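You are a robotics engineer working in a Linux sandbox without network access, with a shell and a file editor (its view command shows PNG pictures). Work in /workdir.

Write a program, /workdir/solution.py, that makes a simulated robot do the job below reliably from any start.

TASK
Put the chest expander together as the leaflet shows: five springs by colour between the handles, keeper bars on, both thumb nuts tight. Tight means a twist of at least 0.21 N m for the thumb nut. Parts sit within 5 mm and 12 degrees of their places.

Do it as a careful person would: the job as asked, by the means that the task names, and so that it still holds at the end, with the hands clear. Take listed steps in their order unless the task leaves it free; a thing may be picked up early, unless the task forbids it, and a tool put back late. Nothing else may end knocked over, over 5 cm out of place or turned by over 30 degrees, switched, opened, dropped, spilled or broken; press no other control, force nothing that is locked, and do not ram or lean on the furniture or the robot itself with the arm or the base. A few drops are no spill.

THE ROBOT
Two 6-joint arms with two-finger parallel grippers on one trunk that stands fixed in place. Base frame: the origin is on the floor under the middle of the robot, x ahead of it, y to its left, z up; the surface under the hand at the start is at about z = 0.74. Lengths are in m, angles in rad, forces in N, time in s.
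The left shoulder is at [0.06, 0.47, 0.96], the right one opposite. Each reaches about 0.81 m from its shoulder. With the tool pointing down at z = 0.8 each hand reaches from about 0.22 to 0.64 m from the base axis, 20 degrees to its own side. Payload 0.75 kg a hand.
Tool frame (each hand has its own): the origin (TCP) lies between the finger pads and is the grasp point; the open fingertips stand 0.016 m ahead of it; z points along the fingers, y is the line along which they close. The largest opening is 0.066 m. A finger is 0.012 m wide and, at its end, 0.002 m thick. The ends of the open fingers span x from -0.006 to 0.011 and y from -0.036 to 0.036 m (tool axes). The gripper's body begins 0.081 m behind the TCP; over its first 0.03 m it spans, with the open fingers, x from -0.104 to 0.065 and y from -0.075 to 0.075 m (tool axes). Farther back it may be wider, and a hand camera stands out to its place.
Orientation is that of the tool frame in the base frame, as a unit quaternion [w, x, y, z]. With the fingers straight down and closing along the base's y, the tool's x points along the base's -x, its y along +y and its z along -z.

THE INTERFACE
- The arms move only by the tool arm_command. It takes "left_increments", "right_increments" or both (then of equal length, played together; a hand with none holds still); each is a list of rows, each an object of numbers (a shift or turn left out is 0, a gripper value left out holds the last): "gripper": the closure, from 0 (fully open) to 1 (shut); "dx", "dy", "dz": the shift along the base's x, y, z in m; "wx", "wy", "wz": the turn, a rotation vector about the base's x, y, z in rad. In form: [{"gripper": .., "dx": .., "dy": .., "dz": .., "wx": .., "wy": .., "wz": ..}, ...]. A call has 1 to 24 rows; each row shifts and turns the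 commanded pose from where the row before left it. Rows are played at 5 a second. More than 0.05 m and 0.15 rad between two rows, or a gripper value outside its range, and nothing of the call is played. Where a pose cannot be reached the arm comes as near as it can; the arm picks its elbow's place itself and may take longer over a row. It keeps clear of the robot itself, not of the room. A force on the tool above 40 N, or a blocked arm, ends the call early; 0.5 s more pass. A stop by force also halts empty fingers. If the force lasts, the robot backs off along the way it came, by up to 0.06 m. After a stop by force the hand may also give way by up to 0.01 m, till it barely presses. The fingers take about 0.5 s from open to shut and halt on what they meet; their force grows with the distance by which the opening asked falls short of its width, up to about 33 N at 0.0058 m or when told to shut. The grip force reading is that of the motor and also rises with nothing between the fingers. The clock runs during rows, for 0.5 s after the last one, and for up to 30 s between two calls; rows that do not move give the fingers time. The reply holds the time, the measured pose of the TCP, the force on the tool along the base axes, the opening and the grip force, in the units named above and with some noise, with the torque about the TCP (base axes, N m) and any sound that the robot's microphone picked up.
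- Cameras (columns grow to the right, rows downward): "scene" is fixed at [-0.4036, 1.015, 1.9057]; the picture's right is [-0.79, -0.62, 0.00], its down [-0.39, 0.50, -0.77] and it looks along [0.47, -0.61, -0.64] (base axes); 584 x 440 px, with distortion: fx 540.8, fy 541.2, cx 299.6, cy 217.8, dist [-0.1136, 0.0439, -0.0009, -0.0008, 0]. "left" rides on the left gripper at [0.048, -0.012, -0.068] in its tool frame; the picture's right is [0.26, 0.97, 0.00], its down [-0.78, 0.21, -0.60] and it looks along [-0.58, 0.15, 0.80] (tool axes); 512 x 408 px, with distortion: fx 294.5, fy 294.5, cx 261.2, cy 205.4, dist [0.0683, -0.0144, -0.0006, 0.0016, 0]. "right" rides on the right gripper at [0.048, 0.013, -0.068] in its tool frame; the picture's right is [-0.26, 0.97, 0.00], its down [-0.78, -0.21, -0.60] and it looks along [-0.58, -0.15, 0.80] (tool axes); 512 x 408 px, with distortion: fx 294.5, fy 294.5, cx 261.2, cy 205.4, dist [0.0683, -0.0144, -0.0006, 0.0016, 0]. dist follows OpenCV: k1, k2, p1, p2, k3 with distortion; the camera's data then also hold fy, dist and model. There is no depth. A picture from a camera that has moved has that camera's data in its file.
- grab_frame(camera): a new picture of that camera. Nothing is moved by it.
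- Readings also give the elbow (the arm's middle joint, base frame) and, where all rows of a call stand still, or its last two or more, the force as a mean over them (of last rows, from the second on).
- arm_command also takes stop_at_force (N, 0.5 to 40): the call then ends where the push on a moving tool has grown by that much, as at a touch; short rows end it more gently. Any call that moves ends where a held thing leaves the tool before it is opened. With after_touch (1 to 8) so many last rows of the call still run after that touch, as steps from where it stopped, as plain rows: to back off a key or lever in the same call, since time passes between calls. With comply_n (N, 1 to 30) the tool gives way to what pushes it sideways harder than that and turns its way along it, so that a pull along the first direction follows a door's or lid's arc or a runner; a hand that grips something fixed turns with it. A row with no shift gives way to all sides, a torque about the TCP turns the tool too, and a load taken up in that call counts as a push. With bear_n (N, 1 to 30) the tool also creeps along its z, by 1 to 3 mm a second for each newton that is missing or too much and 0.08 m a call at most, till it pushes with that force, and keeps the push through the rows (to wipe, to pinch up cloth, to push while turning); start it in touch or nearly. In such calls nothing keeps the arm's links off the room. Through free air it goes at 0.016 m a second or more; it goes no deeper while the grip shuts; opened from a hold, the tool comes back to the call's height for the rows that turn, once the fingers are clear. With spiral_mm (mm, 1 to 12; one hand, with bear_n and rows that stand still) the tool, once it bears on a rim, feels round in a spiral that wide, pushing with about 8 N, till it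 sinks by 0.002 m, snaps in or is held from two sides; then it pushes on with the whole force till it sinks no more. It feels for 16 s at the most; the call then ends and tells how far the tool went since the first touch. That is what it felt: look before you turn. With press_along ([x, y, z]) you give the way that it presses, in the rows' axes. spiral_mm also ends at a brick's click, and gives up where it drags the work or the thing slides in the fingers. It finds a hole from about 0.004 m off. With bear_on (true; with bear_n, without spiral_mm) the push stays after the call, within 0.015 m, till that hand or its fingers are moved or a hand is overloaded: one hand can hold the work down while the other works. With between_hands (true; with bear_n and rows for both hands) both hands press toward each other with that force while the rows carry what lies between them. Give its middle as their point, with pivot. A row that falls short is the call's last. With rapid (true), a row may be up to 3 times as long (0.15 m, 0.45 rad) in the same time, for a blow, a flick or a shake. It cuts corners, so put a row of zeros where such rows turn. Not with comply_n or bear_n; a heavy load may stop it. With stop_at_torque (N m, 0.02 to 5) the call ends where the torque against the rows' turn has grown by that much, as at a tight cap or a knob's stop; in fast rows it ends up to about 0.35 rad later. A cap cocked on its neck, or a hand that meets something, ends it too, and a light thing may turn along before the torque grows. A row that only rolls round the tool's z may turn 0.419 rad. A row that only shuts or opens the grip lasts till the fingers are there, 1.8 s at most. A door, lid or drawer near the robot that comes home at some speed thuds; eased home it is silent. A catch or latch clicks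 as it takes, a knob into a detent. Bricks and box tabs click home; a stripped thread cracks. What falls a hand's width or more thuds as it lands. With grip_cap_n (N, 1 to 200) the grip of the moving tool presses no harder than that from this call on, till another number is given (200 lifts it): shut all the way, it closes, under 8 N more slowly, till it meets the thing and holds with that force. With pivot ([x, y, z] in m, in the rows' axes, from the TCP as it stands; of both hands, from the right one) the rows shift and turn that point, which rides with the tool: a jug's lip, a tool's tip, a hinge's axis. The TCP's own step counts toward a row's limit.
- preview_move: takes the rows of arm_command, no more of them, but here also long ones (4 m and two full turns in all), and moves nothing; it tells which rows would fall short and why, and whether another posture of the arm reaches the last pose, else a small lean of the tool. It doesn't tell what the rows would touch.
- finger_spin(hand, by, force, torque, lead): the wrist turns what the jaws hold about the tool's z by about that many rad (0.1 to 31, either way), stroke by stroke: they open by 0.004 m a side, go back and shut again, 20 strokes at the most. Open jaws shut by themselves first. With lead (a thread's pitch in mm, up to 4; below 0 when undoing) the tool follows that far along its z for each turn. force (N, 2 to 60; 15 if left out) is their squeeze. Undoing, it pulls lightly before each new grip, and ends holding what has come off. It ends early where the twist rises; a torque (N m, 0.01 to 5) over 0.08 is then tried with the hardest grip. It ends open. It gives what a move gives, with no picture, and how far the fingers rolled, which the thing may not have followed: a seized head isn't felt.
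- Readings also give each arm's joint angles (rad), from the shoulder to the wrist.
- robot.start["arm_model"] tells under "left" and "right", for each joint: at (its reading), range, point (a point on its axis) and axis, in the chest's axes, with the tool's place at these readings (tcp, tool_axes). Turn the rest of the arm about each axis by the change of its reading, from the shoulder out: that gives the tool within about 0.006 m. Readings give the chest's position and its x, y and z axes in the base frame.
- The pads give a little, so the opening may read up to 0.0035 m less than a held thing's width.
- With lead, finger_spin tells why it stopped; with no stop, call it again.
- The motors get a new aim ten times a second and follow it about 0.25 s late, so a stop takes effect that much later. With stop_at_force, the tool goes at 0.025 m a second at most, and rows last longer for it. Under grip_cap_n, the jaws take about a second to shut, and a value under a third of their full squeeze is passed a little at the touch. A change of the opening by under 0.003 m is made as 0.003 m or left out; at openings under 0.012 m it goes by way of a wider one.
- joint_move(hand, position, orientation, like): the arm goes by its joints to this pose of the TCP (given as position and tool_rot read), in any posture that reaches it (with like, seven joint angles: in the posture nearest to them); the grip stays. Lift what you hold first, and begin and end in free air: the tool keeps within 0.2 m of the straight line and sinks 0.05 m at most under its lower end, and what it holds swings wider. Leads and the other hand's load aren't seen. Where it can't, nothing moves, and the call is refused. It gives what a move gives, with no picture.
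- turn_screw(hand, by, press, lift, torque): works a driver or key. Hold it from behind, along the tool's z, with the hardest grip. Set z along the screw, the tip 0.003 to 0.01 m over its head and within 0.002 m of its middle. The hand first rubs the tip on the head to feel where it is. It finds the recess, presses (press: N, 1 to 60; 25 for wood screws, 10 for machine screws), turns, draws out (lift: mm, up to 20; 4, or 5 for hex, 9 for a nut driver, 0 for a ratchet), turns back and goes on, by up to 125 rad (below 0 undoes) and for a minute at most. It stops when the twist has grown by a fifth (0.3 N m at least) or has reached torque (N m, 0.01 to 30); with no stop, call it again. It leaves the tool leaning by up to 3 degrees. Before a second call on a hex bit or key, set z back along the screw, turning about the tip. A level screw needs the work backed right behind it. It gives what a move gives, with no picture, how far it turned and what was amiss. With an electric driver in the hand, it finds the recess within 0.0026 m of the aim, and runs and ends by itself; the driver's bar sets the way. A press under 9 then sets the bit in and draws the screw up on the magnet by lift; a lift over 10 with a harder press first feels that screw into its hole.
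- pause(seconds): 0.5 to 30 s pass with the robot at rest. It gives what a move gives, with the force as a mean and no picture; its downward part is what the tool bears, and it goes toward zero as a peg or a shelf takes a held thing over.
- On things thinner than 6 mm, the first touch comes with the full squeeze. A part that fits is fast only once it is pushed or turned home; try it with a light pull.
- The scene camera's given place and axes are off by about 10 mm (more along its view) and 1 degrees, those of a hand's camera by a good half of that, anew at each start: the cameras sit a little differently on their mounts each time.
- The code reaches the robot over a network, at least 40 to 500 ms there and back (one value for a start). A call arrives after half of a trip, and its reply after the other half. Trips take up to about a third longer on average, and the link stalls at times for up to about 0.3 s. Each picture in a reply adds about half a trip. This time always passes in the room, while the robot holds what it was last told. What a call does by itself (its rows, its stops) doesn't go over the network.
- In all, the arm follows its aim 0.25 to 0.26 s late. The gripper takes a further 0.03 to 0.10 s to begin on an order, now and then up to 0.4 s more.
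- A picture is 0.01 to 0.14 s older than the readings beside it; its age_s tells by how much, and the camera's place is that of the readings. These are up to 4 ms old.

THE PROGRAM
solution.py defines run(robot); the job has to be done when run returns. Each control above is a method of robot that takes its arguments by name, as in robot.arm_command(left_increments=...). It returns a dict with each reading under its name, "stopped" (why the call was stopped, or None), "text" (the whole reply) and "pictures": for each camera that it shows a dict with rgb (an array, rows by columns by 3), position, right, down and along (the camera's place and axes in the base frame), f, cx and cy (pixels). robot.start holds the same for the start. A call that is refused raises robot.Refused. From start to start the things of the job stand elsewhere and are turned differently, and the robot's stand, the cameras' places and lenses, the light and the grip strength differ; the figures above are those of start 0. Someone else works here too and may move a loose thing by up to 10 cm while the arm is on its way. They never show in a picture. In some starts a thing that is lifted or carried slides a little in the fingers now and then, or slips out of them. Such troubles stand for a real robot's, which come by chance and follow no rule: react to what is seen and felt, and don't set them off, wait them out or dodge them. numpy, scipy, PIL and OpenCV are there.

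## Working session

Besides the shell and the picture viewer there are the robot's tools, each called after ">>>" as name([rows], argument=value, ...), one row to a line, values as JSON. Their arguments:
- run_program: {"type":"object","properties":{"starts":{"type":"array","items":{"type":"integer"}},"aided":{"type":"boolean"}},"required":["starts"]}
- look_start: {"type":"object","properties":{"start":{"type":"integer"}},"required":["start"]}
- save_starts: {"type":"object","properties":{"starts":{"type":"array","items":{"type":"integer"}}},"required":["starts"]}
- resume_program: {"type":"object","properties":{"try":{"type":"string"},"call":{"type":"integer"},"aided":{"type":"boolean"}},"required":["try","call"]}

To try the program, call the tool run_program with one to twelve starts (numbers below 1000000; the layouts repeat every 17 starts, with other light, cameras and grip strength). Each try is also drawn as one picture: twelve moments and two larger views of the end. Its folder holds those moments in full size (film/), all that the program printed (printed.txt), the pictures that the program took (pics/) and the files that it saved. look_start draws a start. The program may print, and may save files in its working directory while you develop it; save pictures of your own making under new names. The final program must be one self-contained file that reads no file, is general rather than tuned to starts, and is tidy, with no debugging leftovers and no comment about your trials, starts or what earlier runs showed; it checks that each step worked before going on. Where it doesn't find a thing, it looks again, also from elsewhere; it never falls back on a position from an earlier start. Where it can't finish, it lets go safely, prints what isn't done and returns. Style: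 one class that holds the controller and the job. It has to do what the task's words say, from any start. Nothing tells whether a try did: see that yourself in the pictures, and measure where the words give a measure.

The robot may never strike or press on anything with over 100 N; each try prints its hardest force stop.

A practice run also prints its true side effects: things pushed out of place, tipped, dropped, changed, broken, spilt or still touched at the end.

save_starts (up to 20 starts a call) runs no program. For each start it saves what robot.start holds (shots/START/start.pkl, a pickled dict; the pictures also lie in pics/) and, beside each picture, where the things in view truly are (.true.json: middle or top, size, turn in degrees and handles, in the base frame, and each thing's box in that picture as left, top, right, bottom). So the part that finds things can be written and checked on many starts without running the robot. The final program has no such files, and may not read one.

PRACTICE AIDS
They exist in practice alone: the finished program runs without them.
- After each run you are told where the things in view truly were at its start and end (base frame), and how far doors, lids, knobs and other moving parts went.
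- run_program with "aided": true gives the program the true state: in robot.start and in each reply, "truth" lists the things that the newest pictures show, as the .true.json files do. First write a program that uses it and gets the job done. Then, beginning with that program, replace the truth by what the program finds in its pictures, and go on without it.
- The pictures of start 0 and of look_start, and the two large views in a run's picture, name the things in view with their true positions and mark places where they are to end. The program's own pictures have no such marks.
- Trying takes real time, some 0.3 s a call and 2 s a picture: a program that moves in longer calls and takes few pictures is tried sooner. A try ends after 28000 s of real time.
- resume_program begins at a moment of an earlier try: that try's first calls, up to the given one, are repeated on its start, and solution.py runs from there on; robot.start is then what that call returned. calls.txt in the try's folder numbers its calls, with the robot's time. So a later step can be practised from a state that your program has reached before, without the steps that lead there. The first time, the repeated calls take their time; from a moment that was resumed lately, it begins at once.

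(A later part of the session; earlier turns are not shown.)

```bash
cd /workdir; cat src/b_filter.py
```

```text
    def __init__(self, robot):
        self.robot, self.reply = robot, robot.start
        self.random = np.random.default_rng(0)
        self.doubt, self.site, self.undone = np.zeros((0, 0)), None, {"the whole expander": None}
        self.arms = self.left, self.right = self.new_arm("left", 1), self.new_arm("right", -1)
        handle, keeper, nut, quarter = handle_shape(), keeper_shape(), nut_shape(), np.pi / 2
        handle.holds = holds([((0, y, 3), yaw, 23.2, 0, False) for y in (14, -14) for yaw in (quarter, -quarter)]
                             + [((-85, 0, 9), yaw, 25.6, 0.15, True) for yaw in (quarter, -quarter)], (0, 0.15, -0.15))
        keeper.holds = holds([((0, 0, 3), yaw, 20, 0, False) for yaw in (quarter, -quarter)], (0, 0.15, -0.15, 0.28, -0.28))
        nut.holds = holds([((1.5 * np.cos(yaw), 1.5 * np.sin(yaw), 3.5), yaw, 27.2, 0, False)
                           for yaw in np.arange(12) * np.pi / 6])
        self.barred = handle_shape(barred=True)
        self.barred.holds = [hold for hold in handle.holds if hold.round]
        self.handles = [self.new_part("handle", handle, 2 * np.pi, 0.004, 0.012) for _ in range(2)]
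        self.springs = [self.new_part(colour + " spring", spring_shape(colour), np.pi, 0.019, 0.0)
                        for colour in ("yellow", "blue", "red", "blue", "yellow")]
        for spring in self.springs:
            spring.model.holds = holds([((x, 0, -3.5), yaw, 12.9, 0, True) for x, yaw in ((90, 0), (-90, np.pi))])
        self.boards = [self.new_part(tint + " board", board_shape(tint, rails), np.pi, 0.0, BOARD)
                       for tint, rails in (("beige", ()), ("dark", (-120, 120)))]
        self.keepers = [self.new_part("keeper bar", keeper, np.pi, 0.007, 0.009) for _ in range(2)]
        self.nuts = [self.new_part("thumb nut", nut, 0.0, 0.007, 0.013) for _ in range(2)]
        self.parts = self.boards + self.handles + [self.springs[k] for k in (2, 1, 3, 0, 4)] + self.keepers + self.nuts

    # ------------------------------------------------------------------------------ the filter

    def new_state(self, sigmas):
        first = len(self.doubt)
        self.doubt = np.pad(self.doubt, (0, len(sigmas)))
        self.doubt[first:, first:] = spread(*sigmas)
        return slice(first, first + len(sigmas))

    def new_arm(self, name, side):
        start = self.robot.start
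        model, picture = start["arm_model"][name], start["pictures"][name]
        chest = frame(start["chest position"], np.transpose(start["chest axes"]))
        axes = np.array(model["axis"])[JOINTS] @ chest[:3, :3].T
        arm = SimpleNamespace(
            name=name, side=side, zero=np.array(model["at"])[JOINTS], limits=np.array(model["range"])[JOINTS],
            points=carry(chest, np.array(model["point"])[JOINTS]), axes=axes / np.linalg.norm(axes, axis=1)[:, None],
            home=chest @ step(twist(frame(model["tcp"], np.transpose(model["tool_axes"])))),
            joints=np.array(start[name + "_joint angles"])[JOINTS], width=start[name + "_grip_width"],
            offsets=np.zeros(6), play=np.zeros(6), shift=np.zeros(3), band=self.BAND, bias=self.SAG,
            part=None, shut=False, tight=False, drag=None,
            at_offsets=self.new_state([0.04] * 6), at_play=self.new_state(self.PLAY),
            at_shift=self.new_state([0.004] * 3), at_mount=self.new_state([0.005] * 3 + [0.008] * 3))
        # The hand is told to point straight down at the start, and sags a little below that.
        arm.aim = solve(arm, downward(chain(arm, arm.joints)[0][:3, 3] + (0, 0, 0.006), np.pi), arm.joints)
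        camera = frame(picture["position"], np.transpose([picture[axis] for axis in ("right", "down", "along")]))
        arm.mount = inverse(chain(arm, arm.joints)[0]) @ step(twist(camera))
        arm.lens = np.array([[picture["f"], 0, picture["cx"]], [0, picture["f"], picture["cy"]], [0, 0, 1]])
        true_lens = arm.lens + np.diag([0, picture["fy"] - picture["f"], 0])
        arm.grid = cv2.initUndistortRectifyMap(true_lens, np.array(picture["dist"], float), None, arm.lens,
                                               picture["rgb"].shape[1::-1], cv2.CV_32FC1)
        return arm

    def new_part(self, name, model, period, height, rim):
        """period: the turn after which it looks alike; height: its usual place over the table; rim: of its outline."""
        return SimpleNamespace(at=self.new_state([0.0] * 6), name=name, kind=name.split()[-1], model=model,
                               period=period, height=height, rim=rim, home=None, pose=None, holder=None, missing=False)

    def tool(self, arm):
        """Where the tool truly is."""
        return frame(arm.shift) @ chain(arm, arm.joints + arm.offsets + arm.play)[0]

    def tool_rates(self, arm):
        rates = np.zeros((6, len(self.doubt)))
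        twists = adjoint(frame(arm.shift)) @ chain(arm, arm.joints + arm.offsets + arm.play)[1]
        rates[:, arm.at_offsets], rates[:, arm.at_play], rates[:3, arm.at_shift] = twists, twists, np.eye(3)
        return rates

    def camera(self, arm):
        return self.tool(arm) @ arm.mount

    def place(self, part):
        """Where a part is in the room; part.pose is in the tool's frame while a hand holds it."""
        return self.tool(part.holder) @ part.pose if part.holder else part.pose

    def place_rates(self, part):
        rates = self.tool_rates(part.holder) if part.holder else np.zeros((6, len(self.doubt)))
        if part.at:
            rates[:, part.at] = adjoint(self.place(part))
        return rates

    def in_camera(self, arm, part):
        """The part's pose in an arm's camera, and how that changes with the state."""
        camera, place, rates = self.camera(arm), self.place(part), self.tool_rates(arm)
        rates[:, arm.at_mount] = adjoint(camera)
        return inverse(camera) @ place, adjoint(inverse(place)) @ (self.place_rates(part) - rates)

    def correct(self, change):
        for arm in self.arms:
            arm.offsets, arm.play = arm.offsets + change[arm.at_offsets], arm.play + change[arm.at_play]
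            arm.shift, arm.mount = arm.shift + change[arm.at_shift], arm.mount @ step(change[arm.at_mount])
        for part in self.parts:
            if part.pose is not None:
                part.pose = part.pose @ step(change[part.at])

    def fuse(self, expect, measured, info, pull=0.0):
        """Updates the filter with a measured pose; expect() gives the filter's own idea of it, with rates."""
        total = np.zeros(len(self.doubt))
        for _ in range(3):
            expected, rates = expect()
            gain = self.doubt @ rates.T @ np.linalg.inv(np.eye(6) + info @ rates @ self.doubt @ rates.T)
            change = gain @ (info @ (twist(inverse(expected) @ measured) + rates @ total) + pull)
            self.correct(change - total)
            total = change
        self.doubt = self.doubt - gain @ info @ rates @ self.doubt
        self.doubt = (self.doubt + self.doubt.T) / 2

    def absorb(self, reply):
        """Takes in the readings of a reply. A joint that has moved has a new slack."""
        self.reply = reply
        for arm in self.arms:
            joints = np.array(reply[arm.name + "_joint angles"])[JOINTS]
            travel = np.abs(joints - arm.joints)
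            arm.joints, arm.width = joints, reply[arm.name + "_grip_width"]
            kept = np.exp(-travel / 0.03)
            arm.play = arm.play * kept
            self.doubt[arm.at_play] *= kept[:, None]
            self.doubt[:, arm.at_play] *= kept
            self.doubt[arm.at_play, arm.at_play] += np.diag((1 - kept ** 2) * self.PLAY ** 2)
            self.doubt[arm.at_offsets, arm.at_offsets] += np.eye(6) * 0.001 ** 2 * travel.max()
        return reply

    @staticmethod
    def shaken(part, shift, rise):
        """The doubt of a part whose rim may have gone so far sideways and so far up or down."""
        radius = (part.model.high - part.model.low).max() / 2
        roll = min(shift * 50, 0.4) if part.kind == "spring" else rise / radius
        return spread(shift, shift, rise, roll, rise / radius, min(shift / radius, 0.4))

    @staticmethod
    def slid(part, amount):
        """The doubt of a held part that may have slid along the pads or turned between them."""
        lever = adjoint(inverse(part.pose) @ frame(TIP))
        most = [1, 0.0005, 1, 1 if part.holder.hold.round else 0.008, 1, 0.015]
        return lever @ spread(*np.minimum(amount * np.array([0.001, 0.0004, 0.001, 0.03, 0.03, 0.012]), most)) @ lever.T

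    def shake(self, parts, shift, rise=0.0):
        for part in parts:
            self.doubt[part.at, part.at] += self.shaken(part, shift, rise)

    def forget(self, part, pose, doubt=0.0):
        """Gives a part a new pose that owes nothing to what was known of it."""
        self.doubt[part.at], self.doubt[:, part.at] = 0, 0
        self.doubt[part.at, part.at], part.pose, part.holder = doubt, pose, None

    def hand_over(self, part, holder):
        """From now on the part moves with the holder's tool, or with nothing."""
        place, rates = self.place(part), self.place_rates(part)
        part.holder, part.pose = holder, inverse(self.tool(holder)) @ place if holder else place
        change = np.eye(len(self.doubt))
        change[part.at] = adjoint(inverse(place)) @ (rates - (self.tool_rates(holder) if holder else 0))
        self.doubt = change @ self.doubt @ change.T

    # ---------------------------------------------------------------------------------- seeing

    def develop(self, arm, picture):
        """Undistorts a picture, finds the fingers in it and masks them."""
        image = cv2.remap(picture["rgb"].astype(np.float32), *arm.grid, cv2.INTER_CUBIC, None, cv2.BORDER_REPLICATE)
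        (xs, ys), (rows, columns) = arm.grid, image.shape[:2]
        valid = (xs > 3) & (xs < columns - 4) & (ys > 2) & (ys < rows - 3)
        valid[[0, -1]], valid[:, [0, -1]] = False, False
        view = prepare(image, valid)
        view.arm, view.lens, view.fits, view.things = arm, arm.lens, {}, []
        if arm.width > 0.06 and np.trace(self.doubt[arm.at_mount, arm.at_mount][:3, :3]) > 0.0005 ** 2:
            fingers = SimpleNamespace(name="fingers", model=finger_shape(arm.width), pose=np.eye(4), holder=arm, at=None)
            view.things = [(fingers.model, inverse(arm.mount))]
            fit = self.fit(view, fingers, 0.0)
            if fit and fit.support > 0.7:
                self.fuse(lambda: self.in_camera(arm, fingers), fit.pose, fit.info, fit.pull)
        xs, ys = np.meshgrid(np.arange(1.5, columns, 4), np.arange(1.5, rows, 4))
        rays = np.c_[xs.ravel(), ys.ravel(), np.ones(xs.size)] @ np.linalg.inv(arm.lens).T
        hand = hand_shape(arm.width)
        hand.planes.pop()
        covered = hidden(hand, arm.mount[:3, 3], carry(arm.mount, rays), 8e-4).reshape(xs.shape)
        view.valid = valid & (cv2.resize(covered.astype(np.float32), (columns, rows)) < 0.3)
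        view.blurred = {}
        return view

    def stage(self, view):
        """Lists everything that may hide a part, posed in the camera's frame."""
        other = self.other(view.arm)
        things = [(part.model, self.place(part)) for part in self.parts if part.pose is not None]
        back = inverse(self.camera(view.arm))
        view.things = [(model, back @ pose) for model, pose in things + [(hand_shape(other.width), self.tool(other))]]

    def other(self, arm):
        return self.right if arm is self.left else self.left

    @staticmethod
    def in_sight(view, points, things):
        """Which points of the camera's frame are in the picture and not behind one of the things."""
        clear = (points[:, 2] > 0.02) & view.valid[pixels(view, points)]
        for model, pose in things:
            middle, radius = carry(pose, (model.low + model.high) / 2), np.linalg.norm(model.high - model.low) / 2
            nearest = points * np.clip(points @ middle / np.square(points).sum(1), 0, 1)[:, None]
            near = np.flatnonzero(clear & (np.linalg.norm(nearest - middle, axis=1) < radius + 0.005))
            if len(near):
                back = inverse(pose)
                clear[near] = ~hidden(model, back[:3, 3], carry(back, points[near]))
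        return clear

    def fit(self, view, part, extra, narrow=None):
        """Looks for a part about where it is expected, with some extra doubt. None if too little of it is in sight."""
        model = part.model
        expected, rates = self.in_camera(view.arm, part)
        doubt = rates @ self.doubt @ rates.T + extra
        if narrow is not None:
            doubt = np.linalg.solve(np.eye(6) + doubt @ narrow, doubt)
        others = [(m, p) for m, p in view.things if m is not model or np.abs(p - expected).max() > 1e-6]

        def visible(pose):
            chosen = outline(model, inverse(pose)[:3, 3])
            clear = self.in_sight(view, carry(pose, np.vstack([model.points[chosen], model.spots + (0, 0, 5e-4)])),
                                  others + [(model, pose)])
            chosen, spots = chosen[clear[:len(chosen)]], np.flatnonzero(clear[len(chosen):])
            return (chosen, spots) if image_edges(view, model, pose, chosen)[3].sum() > 50 else None

        samples = visible(expected)
        pose = samples and search(view, model, expected, doubt, *samples, self.random)
        for _ in range(2):
            samples = samples and visible(pose)
            if not samples:
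                return None
            fit = refine(view, model, pose, expected, doubt, samples[0])
            pose = fit.pose
        spots = samples[1]
        cues = view.cues[(SENSES + model.tints[spots], *pixels(view, carry(pose, model.spots[spots])))]
        fit.tint = (cues.sum() + 1) / (len(cues) + 1)
        fit.share = len(samples[0]) / len(outline(model, inverse(pose)[:3, 3]))
        return fit

    def unrest(self, part):
        """Four doubts for a part: it has stayed put, or has moved a little, somewhat or much."""
        if part.holder:
            return [self.slid(part, amount) for amount in (0, 0.5, 1.5, 5)]
        return [self.shaken(part, shift, 0 if part.kind in ("handle", "board") else rise)
                for shift, rise in ((0, 0), (0.0015, 0.0003), (0.004, 0.003), (0.015, 0.004))]

    def track(self, view, part, wanted):
        """Follows a known part into a picture. A wanted one is sought further off, too."""
        levels, best = self.unrest(part), None
        self.stage(view)
        for level in range(4 if wanted else 2):
            fit = self.fit(view, part, levels[level])
            if fit and fit.share > 0.6 and fit.support < 0.45:
                part.missing = True
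            if fit and fit.tint > 0.35 and not self.taken(view, part, fit) and (
                    not best or fit.support > best.support + 0.05):
                best = fit
            if best and best.support > (0.85 if wanted and not level else 0.78):
                break
            if level and not part.holder and (not fit or fit.share < 0.2):
                break
        if not best or best.support < (0.63 if wanted else 0.72):
            return
        expected, rates = self.in_camera(view.arm, part)
        lead = best.info @ twist(inverse(expected) @ best.pose) + best.pull

        def evidence(level):
            doubt = rates @ self.doubt @ rates.T + levels[level]
            blend = np.eye(6) + doubt @ best.info
            return lead @ np.linalg.solve(blend, doubt @ lead) / 2 - np.linalg.slogdet(blend)[1] / 2 - 3 * level

        best.level = max(range(len(levels)), key=evidence)
        if wanted or best.level < 2:
            self.doubt[part.at, part.at] += levels[best.level]
            self.accept(view, part, best)

    def accept(self, view, part, fit):
        self.fuse(lambda: self.in_camera(view.arm, part), fit.pose, fit.info, fit.pull)
        view.fits[id(part)], part.missing = fit, False

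    def detect(self, view, part):
        """Seeks a part of unknown place all over the table in a picture."""
        corner, pitch = np.array([0.15, view.arm.side * 0.28 - 0.5]), 0.0015
        height = TABLE + part.height
        above = prepare(*from_above(view, self.camera(view.arm), height + part.rim, corner, (440, 668), pitch))
        scores, headings = match(blurred_cues(above, 2.5)[:, ::2, ::2], part.model, part.period, 2 * pitch)
        rows, columns = np.nonzero((scores == cv2.dilate(scores, np.ones((9, 9)))) & above.valid[::2, ::2])
        doubt = spread(0.2, 0.2, 0.005, 0.4 if part in self.springs else 0.025, 0.025, 1.0)
        if part in self.boards:
            doubt = spread(0.2, 0.2, 0.0003, 0.001, 0.001, 1.0)
        found = []
        for k in np.argsort(-scores[rows, columns])[:6]:
            row, column = rows[k], columns[k]
            if scores[row, column] < 0.7:
                break
            pose = flat(*corner + 2 * pitch * np.array([column, row]), height, headings[row, column])
            self.forget(part, pose, doubt)
            self.stage(view)
            sight = carry(inverse(pose), self.camera(view.arm)[:3, 3])
            narrow = spread(0, 0, 0, 0, 0, 1 / 0.06)
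            narrow[:3, :3] = (np.eye(3) - np.outer(sight, sight) / (sight @ sight)) / 0.004 ** 2
            fit = self.fit(view, part, 0.0, narrow)
            self.note(view, part, fit, scores[row, column])
            if fit and fit.support > 0.68 and fit.tint > 0.45 and fit.share > 0.5 and not self.taken(view, part, fit):
                found.append((fit.support + scores[row, column], k, pose, fit))
        if not found:
            return self.forget(part, None)
        _, _, pose, fit = max(found)
        self.forget(part, pose, doubt)
        self.accept(view, part, fit)

    def taken(self, view, part, fit):
        """Whether another part of the same kind already lies where this one seems to be."""
        spot = carry(self.camera(view.arm), fit.pose[:3, 3])
        return not part.holder and any(
            np.linalg.norm(other.pose[:3, 3] - spot) < 0.012 for other in self.parts
            if other is not part and other.pose is not None and not other.holder and other.kind == part.kind)

    def study(self, view, wanted=()):
        """Follows the known parts that a picture shows well, then seeks the wanted ones of unknown place."""
        eye = self.camera(view.arm)[:3, 3]
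        unknown = [part for part in wanted if part.pose is None]
        for part in self.parts:
            if part.pose is not None:
                distance = np.linalg.norm(self.place(part)[:3, 3] - eye)
                if part in wanted or (eye[2] > TABLE + 0.25 if part in self.boards else distance < 0.33):
                    self.track(view, part, part in wanted)
        for part in unknown:
            self.detect(view, part)
        return all(id(part) in view.fits for part in wanted[:1])

    def note(self, *args):
        pass
```

```bash
cd /workdir; cat src/c_motion.py
```

```text
    # ---------------------------------------------------------------------------------- moving

    def call(self, control, **arguments):
        reply = self.absorb(getattr(self.robot, control)(**arguments))
        if reply["stopped"]:
            for arm in self.arms:
                arm.aim = arm.joints
        return reply

    def reach(self, arm, goal, elbow=0.5):
        """The joint readings that put the tool truly at the goal, or None if the arm cannot take that pose well."""
        bearing = -np.arctan2(*(goal[:3, 3] - arm.points[1])[1::-1])
        seed = np.array([arm.side * bearing, 0, 1.2, 0, 1.4, arm.side * (bearing + yaw_of(goal) + np.pi)])
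        joints = solve(arm, frame(-arm.shift) @ goal, seed + arm.offsets)
        if joints is None:
            return None
        joints = joints - arm.offsets
        joints[5] = wrap(joints[5])
        inside = (joints > arm.limits[:, 0] + 0.06).all() and (joints < arm.limits[:, 1] - 0.06).all()
        return joints if inside and joints[2] > elbow and abs(joints[3]) < 1.5 and joints[4] > 0.25 else None

    def move(self, arm, goal, pace=1.0, touch=False):
        target = self.reach(arm, goal, elbow=0.3)
        if target is None:
            raise RuntimeError(f"the {arm.name} hand cannot reach {goal[:3, 3].round(2)}")
        self.drive(arm, target - arm.play * np.exp(-np.abs(target - arm.joints) / 0.03), pace, touch)

    def drive(self, arm, target, pace=1.0, touch=False):
        """Takes the tool along a straight line to these joint readings, aiming past each joint's friction."""
        start = arm.joints
        begin, end = chain(arm, start)[0], chain(arm, target)[0]
        span = max(np.linalg.norm(end[:3, 3] - begin[:3, 3]) / 0.04, np.abs(target - start).max() / 0.11)
        count = int(np.ceil(1.5 * span / pace + 1e-6))
        rows, before, aim = [], start, chain(arm, arm.aim)[0]
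        for share in 0.5 - 0.5 * np.cos(np.pi * np.arange(1, count + 1) / count):
            joints = start + share * (target - start)
            on_line = frame((begin + share * (end - begin))[:3, 3], chain(arm, joints)[0][:3, :3])
            straight = solve(arm, on_line, joints)
            joints = straight if straight is not None and straight[2] > 0.3 else joints
            sense = np.sign(joints - before) * (np.abs(joints - start) > 0.001)
            before, arm.aim = joints, joints + arm.bias + arm.band * sense
            rows += self.rows(aim, chain(arm, arm.aim)[0])
            aim = chain(arm, arm.aim)[0]
        for first in range(0, len(rows), 24):
            stopped = self.call("arm_command", **{arm.name + "_increments": rows[first:first + 24]})["stopped"]
            if stopped:
                raise RuntimeError(stopped)
        if not touch:
            error, far = target - arm.joints, np.abs(target - start).max() > 0.1
            arm.bias = arm.bias + error * (0.9 if far else 0.3)
            arm.band = np.clip(arm.band + error * sense * (0.03 if far else 0.15), 0.5 * self.BAND, 1.6 * self.BAND)

    @staticmethod
    def rows(begin, end):
        change = np.r_[end[:3, 3] - begin[:3, 3], twist(end @ inverse(begin))[3:]]
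        count = int(max(np.linalg.norm(change[:3]) / 0.049, np.linalg.norm(change[3:]) / 0.148)) + 1
        return [dict(zip(("dx", "dy", "dz", "wx", "wy", "wz"), map(float, change / count))) for _ in range(count)]

    def miss(self, arm, goal, points=((0, 0, 0.012),)):
        """How far these points of the tool are from where the goal would put them."""
        return carry(self.tool(arm), points) - carry(goal, points)

    def nudge(self, arm, goal, points=((0, 0, 0.012),), touch=False, pace=1.0):
        """A small correction. A heavy joint takes part only if it gains more than its sticking costs."""
        tool, twists = self.tool(arm), self.tool_rates(arm)[:, arm.at_offsets]
        weights = np.array([1, 1, 0.5]) / np.sqrt(len(points))
        rates = np.vstack([(twists[:3] + np.cross(twists[3:].T, point).T) * weights[:, None]
                           for point in carry(tool, points)] + [0.04 * twists[3:]])
        gap = np.r_[(-self.miss(arm, goal, points) * weights).ravel(), 0.04 * twist(goal @ inverse(tool))[3:]]
        options = []
        for heavy in itertools.product((0, 1), repeat=3):
            used = np.array(heavy + (1, 1, 1))
            change = np.linalg.lstsq(rates * used, gap, rcond=None)[0]
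            cost = np.square(gap - rates @ change).sum() + np.square(rates * used * 0.0025).sum()
            options.append((cost, heavy, change))
        self.drive(arm, arm.joints + min(options)[2], pace, touch)

    def settle(self, arm, goal, within, points=((0, 0, 0.012),), height=0.0015, tries=10):
        """Corrects the pose until the points are close enough to their places, or the tool proves to be held up."""
        bias, held_up = arm.bias, 0
        for _ in range(tries):
            miss = self.miss(arm, goal, points)
            if np.linalg.norm(miss[:, :2], axis=1).max() < within and abs(miss[:, 2].mean()) < height:
                return True
            held_up = held_up + 1 if miss[:, 2].mean() > height else 0
            if held_up > 3:
                break
            self.nudge(arm, goal, points)
        arm.bias = bias
        return False

    def roll(self, arm, angle, rate=0.4, still=0, **options):
        """Turns the wrist alone, clockwise as seen from above. Tells why it was stopped, if it was."""
        count = min(int(abs(angle) / rate) + 1, 24)
        row = dict(zip(("wx", "wy", "wz"), map(float, chain(arm, arm.aim)[0][:3, 2] * angle / count)))
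        arm.aim = arm.aim - (0, 0, 0, 0, 0, arm.side * angle)
        rows = [row] * count + [{"dx": 0.0}] * still
        return self.call("arm_command", **{arm.name + "_increments": rows}, **options)["stopped"]

    @staticmethod
    def wound(arm):
        """How far the wrist stands anticlockwise of the middle of its range."""
        return arm.side * arm.joints[5]

    def relax(self, arm):
        """Takes back any push, so that the tool stays where it is when the fingers open."""
        self.drive(arm, arm.joints, touch=True)

    def grip(self, arm, width, **options):
        closure, arm.shut = float(np.clip(1 - width / self.OPEN, 0, 1)), width == 0
        self.call("arm_command", **{arm.name + "_increments": [{"gripper": closure}]}, **options)

    def look(self, arm, *wanted):
        """Takes a picture at rest and learns from it. Tells whether the first wanted part was made out."""
        self.call("pause", seconds=0.5)
        view = self.develop(arm, self.robot.grab_frame(camera=arm.name)["pictures"][arm.name])
        self.view = view
        return self.study(view, wanted)

    def viewpoint(self, arm, spot, distance, yaw=np.pi, tilts=(0, 0.25, 0.5)):
        """A tool pose within reach from which the camera has the spot above the middle of its picture."""
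        for tilt, swing in itertools.product(tilts, (0, 0.4, -0.4, 0.8, -0.8)):
            pose = downward((0, 0, 0), yaw + swing, tilt)
            pose = frame(spot - carry(pose @ arm.mount, distance * np.array([0, -0.28, 0.96]))) @ pose
            if self.reach(arm, pose) is not None:
                return pose
        return None

    def travel(self, arm, goal, pace=1.0):
        """Goes to a pose at a height that clears everything on the table."""
        here = self.tool(arm)
        if np.linalg.norm((goal - here)[:2, 3]) > 0.03 or np.linalg.norm(twist(inverse(here) @ goal)[3:]) > 0.3:
            self.make_room(arm, goal)
            self.rise(arm)
            if goal[2, 3] < self.CLEAR - 0.01:
                self.move(arm, raised(goal, self.CLEAR - goal[2, 3]), pace)
        self.move(arm, goal, pace)

    def make_room(self, arm, goal):
        """Sends the other hand to its side if it is in the way."""
        other = self.other(arm)
        gaps = np.linspace(self.tool(arm)[:2, 3], goal[:2, 3], 9) - self.tool(other)[:2, 3]
        if np.linalg.norm(gaps, axis=1).min() < 0.235 or (arm.side * gaps[:, 1]).min() < 0.12:
            self.rest(other)

    def release(self, arm):
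        """Opens the fingers round something that stays where it is."""
        self.relax(arm)
        for part in self.parts:
            if part.holder is arm:
                self.hand_over(part, None)
        self.grip(arm, 0.048, grip_cap_n=200)

    def rise(self, arm):
        if arm.shut and not arm.part:
            self.release(arm)
        here = self.tool(arm)
        if here[2, 3] < self.CLEAR - 0.01:
            self.move(arm, raised(here, self.CLEAR - here[2, 3]), pace=0.5)

    def rest(self, arm):
        self.rise(arm)
        self.move(arm, downward((0.36, arm.side * 0.45, 1.0), np.pi))
```

```bash
cd /workdir; cat src/d_survey.py src/e_handle.py
```

```text
    # ---------------------------------------------------------------------------- the overview

    def survey(self):
        """Finds all parts, calibrates both arms on them and maps the bare table."""
        for arm in self.arms:
            self.grip(arm, self.OPEN)
            self.rest(arm)
        views = []

        def look_from(arm, pose, parts):
            if pose is not None:
                self.travel(arm, pose)
                self.look(arm, *parts)
                views.append((arm, arm.joints, SimpleNamespace(image=self.view.image, valid=self.view.valid, lens=arm.lens)))

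        lots = self.handles + self.keepers + self.nuts, self.springs
        for arm, board, parts in zip(self.arms, self.boards, lots):
            for x, y, z in itertools.product((0.33, 0.42, 0.25), (0.35, 0.25, 0.45), (1.08, 1.0)):
                if board.pose is None:
                    look_from(arm, downward((x, arm.side * y, z), np.pi), [board])
            if board.pose is None:
                raise RuntimeError(f"the {board.name} is not to be seen")
            for x, y, distance, swing in ((0, 0, 0.38, 0), (-0.04, 0.05, 0.3, 0.5), (0.02, 0, 0.3, -0.5),
                                          (-0.05, -0.17, 0.36, 0), (-0.1, -0.3, 0.42, -0.2)):
                spot = board.pose[:3, 3] + (x, arm.side * y, 0)
                look_from(arm, self.viewpoint(arm, spot, distance, np.pi + arm.side * swing), [board] + parts)
        for part in self.parts:
            if part.pose is None:
                self.find(part)
        self.map_table(views)

    def find(self, part):
        """Seeks a part, first about where it was last seen, then over both halves of the table."""
        spots = [] if part.pose is None else [np.r_[part.pose[:2, 3], TABLE]] * 2
        middle = (self.boards[0].pose[:3, 3] + self.boards[1].pose[:3, 3]) / 2
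        side = -1 if part in self.springs else 1
        spots += [middle + (x, half * y, 0) for half in (side, -side) for y in (0.33, 0.13, 0.48) for x in (-0.07, 0.08)]
        for k, spot in enumerate(spots):
            arm = min(self.arms, key=lambda arm: self.distance(arm, spot[:2]))
            pose = self.viewpoint(arm, spot, 0.3, np.pi + (0.35 if k % 2 else -0.35))
            if pose is None:
                continue
            self.travel(arm, pose)
            if part.pose is None or not self.look(arm, part):
                self.forget(part, None)
                self.look(arm, part)
            if part.pose is not None:
                return
        raise RuntimeError(f"a {part.name} is not to be seen")

    @staticmethod
    def footprint(parts, poses=None, margin=0.0):
        """The cells of the map that these parts cover."""
        cells = np.zeros(MAP_SIZE[::-1], np.uint8)
        for part, pose in zip(parts, poses or [part.pose for part in parts]):
            (x0, y0, _), (x1, y1, _) = part.model.low - margin, part.model.high + margin
            corners = carry(pose, [(x0, y0, 0), (x1, y0, 0), (x1, y1, 0), (x0, y1, 0)])[:, :2]
            cv2.fillConvexPoly(cells, np.rint((corners - MAP_CORNER) / MAP_PITCH).astype(np.int32), 1)
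        return cells > 0

    def map_table(self, views):
        """Marks the cells that have the table's own colour, or that only a part or a board covers."""
        covered = self.footprint(self.parts, margin=0.012)
        around = self.footprint(self.boards, margin=0.05) & ~covered
        votes = np.zeros(covered.shape)
        for arm, joints, view in views:
            camera = frame(arm.shift) @ chain(arm, joints + arm.offsets)[0] @ arm.mount
            view.image = cv2.GaussianBlur(view.image, (0, 0), 1.2)
            image, valid = from_above(view, camera, TABLE, MAP_CORNER, MAP_SIZE, MAP_PITCH)
            if (valid & around).sum() > 200:
                ratio = np.log(image.clip(5) / np.median(image[valid & around], axis=0))
                alike = (np.ptp(ratio, axis=2) < 0.17) & (np.abs(ratio.mean(2) + 0.05) < 0.45)
                votes += valid * np.where(alike, 1.5, -1)
        bare = cv2.morphologyEx((votes > 0).astype(np.uint8), cv2.MORPH_OPEN, np.ones((3, 3)))
        count, labels = cv2.connectedComponents(bare)
        bare = np.isin(labels, [k for k in range(1, count) if (labels[around] == k).sum() > 50])
        hull = np.zeros(bare.shape, np.uint8)
        cv2.fillConvexPoly(hull, cv2.convexHull(np.argwhere(bare | self.footprint(self.boards))[:, ::-1].astype(np.int32)), 1)
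        self.table = cv2.morphologyEx((bare | covered).astype(np.uint8), cv2.MORPH_CLOSE, np.ones((5, 5))) & hull > 0

    # ------------------------------------------------------------------- taking and laying down

    @staticmethod
    def level(pose):
        return flat(*pose[:3, 3], yaw_of(pose))

    def grasp_frame(self, part):
        """The part's pose as the holds are reckoned from it: a spring's roll and a doubtful slant do not count."""
        if part in self.nuts and part.holder:
            axis = part.holder.hold.pose[:3, :3] @ part.pose[:3, 2]
            slant = np.cross((0, 0, 1), axis) * (axis[2] < 0.997)
            return frame(part.pose[:3, 3], part.holder.hold.pose[:3, :3].T @ turn(slant))
        if part in self.springs:
            along = part.pose[:3, 0]
            across = np.cross((0, 0, -1 if part.holder else 1), along)
            across /= np.linalg.norm(across)
            return frame(part.pose[:3, 3], np.c_[along, across, np.cross(along, across)])
        return self.level(part.pose) if not part.holder and part.pose[2, 2] > 0.998 else part.pose

    def carrying(self, arm, goal, rise=0.0):
        """The tool pose that has the held part so far above the goal."""
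        return raised(goal, rise) @ inverse(self.grasp_frame(arm.part))

    @staticmethod
    def alike(part, pose):
        """All poses in which the part would lie just as in this one."""
        return [pose @ flat(0, 0, 0, yaw) for yaw in np.arange(0, 6.2, part.period or np.pi / 6)]

    def crowded(self, part, tool, width):
        """Whether the opened fingers would meet another part."""
        points = np.array([(x * (1 + rise / 25), side * (width / 2 + thick * (0.002 + rise * 4.5e-4)), 0.016 - rise * 1e-3)
                           for x in (-0.004, 0.003, 0.01) for side in (1, -1) for thick in (0, 1) for rise in (0, 6, 12, 20, 30)])
        return any(inside(other.model, carry(inverse(other.pose) @ tool, points), 5e-4) for other in self.parts
                   if other is not part and other not in self.boards and other.pose is not None and not other.holder)

    def ways(self, arm, part, start, goal):
        """The cost of each hold for carrying a part from start to goal, and the goal's best form for it."""
        poses = np.array([hold.pose for hold in part.model.holds])
        goals = self.alike(part, goal)
        there = np.array([strain(arm, goal @ poses) for goal in goals])
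        costs = np.array([hold.cost for hold in part.model.holds]) + strain(arm, start @ poses) + there.min(0)
        return costs, [goals[k] for k in there.argmin(0)]

    def best_way(self, part, goal, arms, suits=lambda hold, end: True):
        """Arm, hold and goal for one carry, or None if no single arm can do it."""
        start, options = self.grasp_frame(part), []
        for arm in arms:
            costs, goals = self.ways(arm, part, start, goal)
            options += [(cost, arm, hold, end) for cost, hold, end in zip(costs, part.model.holds, goals)
                        if cost < np.inf and suits(hold, end)]
        for cost, arm, hold, end in sorted(options, key=lambda option: option[0]):
            if all(self.reach(arm, raised(pose @ hold.pose, rise), elbow=0.42) is not None
                   for pose in (start, end) for rise in (0, 0.08)) and not self.crowded(part, start @ hold.pose, hold.width + 0.008):
                return SimpleNamespace(cost=cost, arm=arm, hold=hold, goal=end)
        return None

    def free_poses(self, model, height, ignored, yaws, rank, margin, count=12):
        """For each heading, the best-ranked places where a model fits on the bare table."""
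        others = [part for part in self.parts if part not in ignored and part.pose is not None and not part.holder]
        free = (self.table & ~self.footprint(others, margin=margin)).astype(np.uint8)
        for yaw in yaws:
            (x0, y0, _), (x1, y1, _) = model.low, model.high
            corners = carry(flat(0, 0, 0, yaw), [(x0, y0, 0), (x1, y0, 0), (x1, y1, 0), (x0, y1, 0)])[:, :2] / MAP_PITCH
            half = int(np.abs(corners).max()) + 1
            kernel = cv2.fillConvexPoly(np.zeros((2 * half + 1,) * 2, np.uint8), np.rint(corners + half).astype(np.int32), 1)
            places = MAP_CORNER + MAP_PITCH * np.argwhere(cv2.erode(free, kernel, borderValue=0))[:, ::-1]
            for k in np.argsort(rank(places, yaw))[:count * 4:4]:
                yield flat(*places[k], height, yaw)

    def distance(self, arm, places):
        return np.linalg.norm(places - arm.points[1][:2], axis=-1)

    def stopover(self, part, goal, last):
        """A way to a free place from which the last arm can take the part on to its goal."""
        start = self.grasp_frame(part)
        first = min(self.arms, key=lambda arm: self.distance(arm, start[:2, 3]))
        padded = SimpleNamespace(low=part.model.low - 0.011, high=part.model.high + 0.011)
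        options = []
        for pose in self.free_poses(padded, TABLE + (0.0075 if part in self.springs else 0), [part],
                                    np.arange(0, part.period or 0.1, np.pi / 6),
                                    lambda places, yaw: np.maximum(np.maximum(self.distance(first, places), self.distance(last, places)), 0.55)
                                    + 0.05 * np.linalg.norm(places - start[:2, 3], axis=1), 0.015):
            options.append((self.ways(first, part, start, pose)[0].min() + self.ways(last, part, pose, goal)[0].min(), pose))
        for cost, pose in sorted(options, key=lambda option: option[0])[:8]:
            way = cost < np.inf and self.best_way(part, pose, [first])
            if way:
                return way
        raise RuntimeError(f"a {part.name} is out of reach")

    def grasp(self, part, way, margin=0.006):
        """Shuts the fingers on a part, after a look from above and another from close by."""
        arm, hold = way.arm, way.hold
        goal = self.grasp_frame(part) @ hold.pose
        for rise in (0.08, 0.022):
            self.travel(arm, raised(goal, rise))
            if not self.look(arm, part):
                part.missing = True
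                raise RuntimeError("it is not where it was")
            before, goal = goal, self.grasp_frame(part) @ hold.pose
            if np.abs(twist(inverse(before) @ goal) / ([0.012] * 3 + [0.12] * 3)).max() > 1:
                raise RuntimeError("it has been moved")
        self.grip(arm, hold.width + 2 * margin)
        self.settle(arm, raised(goal, 0.018), 0.0015, height=0.003)
        self.move(arm, raised(goal, 0.003))
        self.settle(arm, goal, 0.001, height=0.001, tries=5)
        self.shake([part], 0.0005)
        if np.linalg.norm(self.miss(arm, goal)) > 0.0035:
            raise RuntimeError("the fingers do not get to it")
        self.grip(arm, 0.0)
        self.report("gripped", part, mm(arm.width), six(inverse(goal) @ self.tool(arm)))
        if not -0.005 < arm.width - hold.width < 0.003:
            self.grip(arm, hold.width + 2 * margin)
            raise RuntimeError("the fingers missed it")
        # The shut fingers have centred the part and squared it to their faces.
        tips = self.tool(arm) @ frame(TIP)
        off = twist(inverse(tips) @ self.grasp_frame(part) @ hold.pose @ frame(TIP))
        off *= (0, 1, 0, 0, 0, part.period > 0)
        off[3] = 0 if hold.round else np.arcsin((inverse(tips) @ part.pose)[1, 2])
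        self.forget(part, frame(TIP) @ step(-off) @ inverse(tips) @ part.pose)
        part.holder, arm.part, arm.hold = arm, part, hold
        self.doubt[part.at, part.at] += self.slid(part, 1.0)

    def pick(self, part, way):
        if part.pose[2, 3] < TABLE + BOARD + 0.003:
            part.home = self.level(part.pose)
        self.grasp(part, way)
        self.move(way.arm, raised(self.tool(way.arm), 0.035), pace=0.4)

    def check_hold(self, arm, *others):
        """Checks by the opening and by a picture that the part is in the hand, and learns how it sits there."""
        part = arm.part
        if arm.width < arm.hold.width - 0.006:
            raise RuntimeError("it has slipped out")
        seen = self.look(arm, part, *others)
        self.report("held", part, mm(arm.width), six(part.pose @ arm.hold.pose))
        return seen

    def let_go(self, arm, margin=0.004):
        """Opens a little, rises clear, and only then opens wide."""
        part, arm.part = arm.part, None
        self.hand_over(part, None)
        self.shake([part], 0.0008, 0.002)
        self.grip(arm, arm.hold.width + 2 * margin)
        self.move(arm, raised(self.tool(arm), 0.03), pace=0.4)
        self.grip(arm, self.OPEN)
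        self.move(arm, raised(self.tool(arm), 0.04))

    def lay(self, arm, goal, within=0.002, watched=False):
        """Lays the held part down; goal() tells where. The other hand's camera may help."""
        part = arm.part
        if np.linalg.norm(self.miss(arm, self.carrying(arm, goal()))[0, :2]) > 0.02:
            self.travel(arm, self.carrying(arm, goal(), 0.04), pace=0.7)
            self.check_hold(arm)
            self.move(arm, self.carrying(arm, goal(), 0.007), pace=0.5)
        else:
            self.move(arm, raised(self.tool(arm), 0.004), pace=0.5)
            self.check_hold(arm)
        if watched:
            self.look(self.other(arm), *self.handles)
        corners = carry(part.pose, np.array([part.model.low, part.model.high]) * (1, 1, 0))
        self.settle(arm, self.carrying(arm, goal(), 0.0025), within, corners, 0.001)
        self.report("laid", part, six(inverse(goal()) @ self.place(part)), self.reply[arm.name + "_contact_force"])
        self.let_go(arm)
        self.rests(part, goal()[2, 3])
        part.missing = not self.look(arm, part)
        self.report("lies", part, six(inverse(goal()) @ self.place(part)))

    def rests(self, part, height):
        """Tells the filter that a part lies level at this height."""
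        self.fuse(lambda: (part.pose, adjoint(inverse(part.pose)) @ self.place_rates(part)),
                  flat(*part.pose[:2, 3], height, yaw_of(part.pose)), spread(0, 0, 1 / 0.0002, 1 / 0.002, 1 / 0.002, 0))

    def off(self, part, goal):
        """How far the rim of a part is from where the goal would have it."""
        corners = np.array(list(itertools.product(*zip(part.model.low, part.model.high))))
        if not part.period:
            return np.linalg.norm(part.pose[:3, 3] - goal[:3, 3])
        return min(np.linalg.norm(carry(part.pose, corners) - carry(pose, corners), axis=1).max()
                   for pose in self.alike(part, goal))

    def bring(self, part, goal, arm, within=0.002, watched=False):
        """One carry toward a place on the table: to the place itself, or else to a stopover on the way there."""
        near = self.off(part, goal()) < 0.018
        way = self.best_way(part, goal(), [arm], lambda hold, end: not near or np.trace(inverse(end) @ part.pose) > 3)
        if way and way.cost < 1:
            turned = inverse(goal()) @ way.goal
            if watched:
                self.watch(self.other(arm))
            (self.grasp if near else self.pick)(part, way)
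            self.lay(arm, lambda: goal() @ turned, within, watched)
        else:
            way = self.stopover(part, goal(), arm)
            self.report("stopover", part, way.arm.name, six(way.goal), way.hold.tilt, way.hold.lean)
            self.pick(part, way)
            self.lay(way.arm, lambda: way.goal)

    def choose_site(self):
        """The middle of the expander, x toward the left handle: on bare table, each stud well within an arm's reach."""
        core = SimpleNamespace(low=WHOLE.low + (0, 0.006, 0), high=WHOLE.high - (0, 0.006, 0))
        ignored = self.handles + self.keepers + self.nuts + self.springs

        def rank(places, yaw):
            half = 0.12 * np.array([np.cos(yaw), np.sin(yaw)])
            far = np.maximum(self.distance(self.left, places + half), self.distance(self.right, places - half))
            return np.maximum(far, 0.53) + 0.03 * abs(yaw - np.pi / 2) + 0.05 * far

        options = [(rank(pose[:2, 3], yaw_of(pose)) - 2 * margin, pose) for margin in (0.012, 0.008, 0.004)
                   for pose in self.free_poses(core, TABLE, ignored, np.radians(np.arange(30, 151, 3)), rank, margin, 1)]
        if not options:
            raise RuntimeError("there is no room on the table")
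        return min(options, key=lambda option: option[0])[1]

    def parking(self, part, arm):
        """A free place beside the work, well within an arm's reach."""
        def rank(places, yaw):
            aside = np.linalg.norm(places - self.site[:2, 3], axis=1)
            return np.abs(self.distance(arm, places) - 0.42) + 0.1 * aside + 10 * np.maximum(0.3 - aside, 0)

        padded = SimpleNamespace(low=part.model.low - 0.02, high=part.model.high + 0.02)
        return next(self.free_poses(padded, TABLE, [part], [np.pi / 2], rank, 0.01))
```

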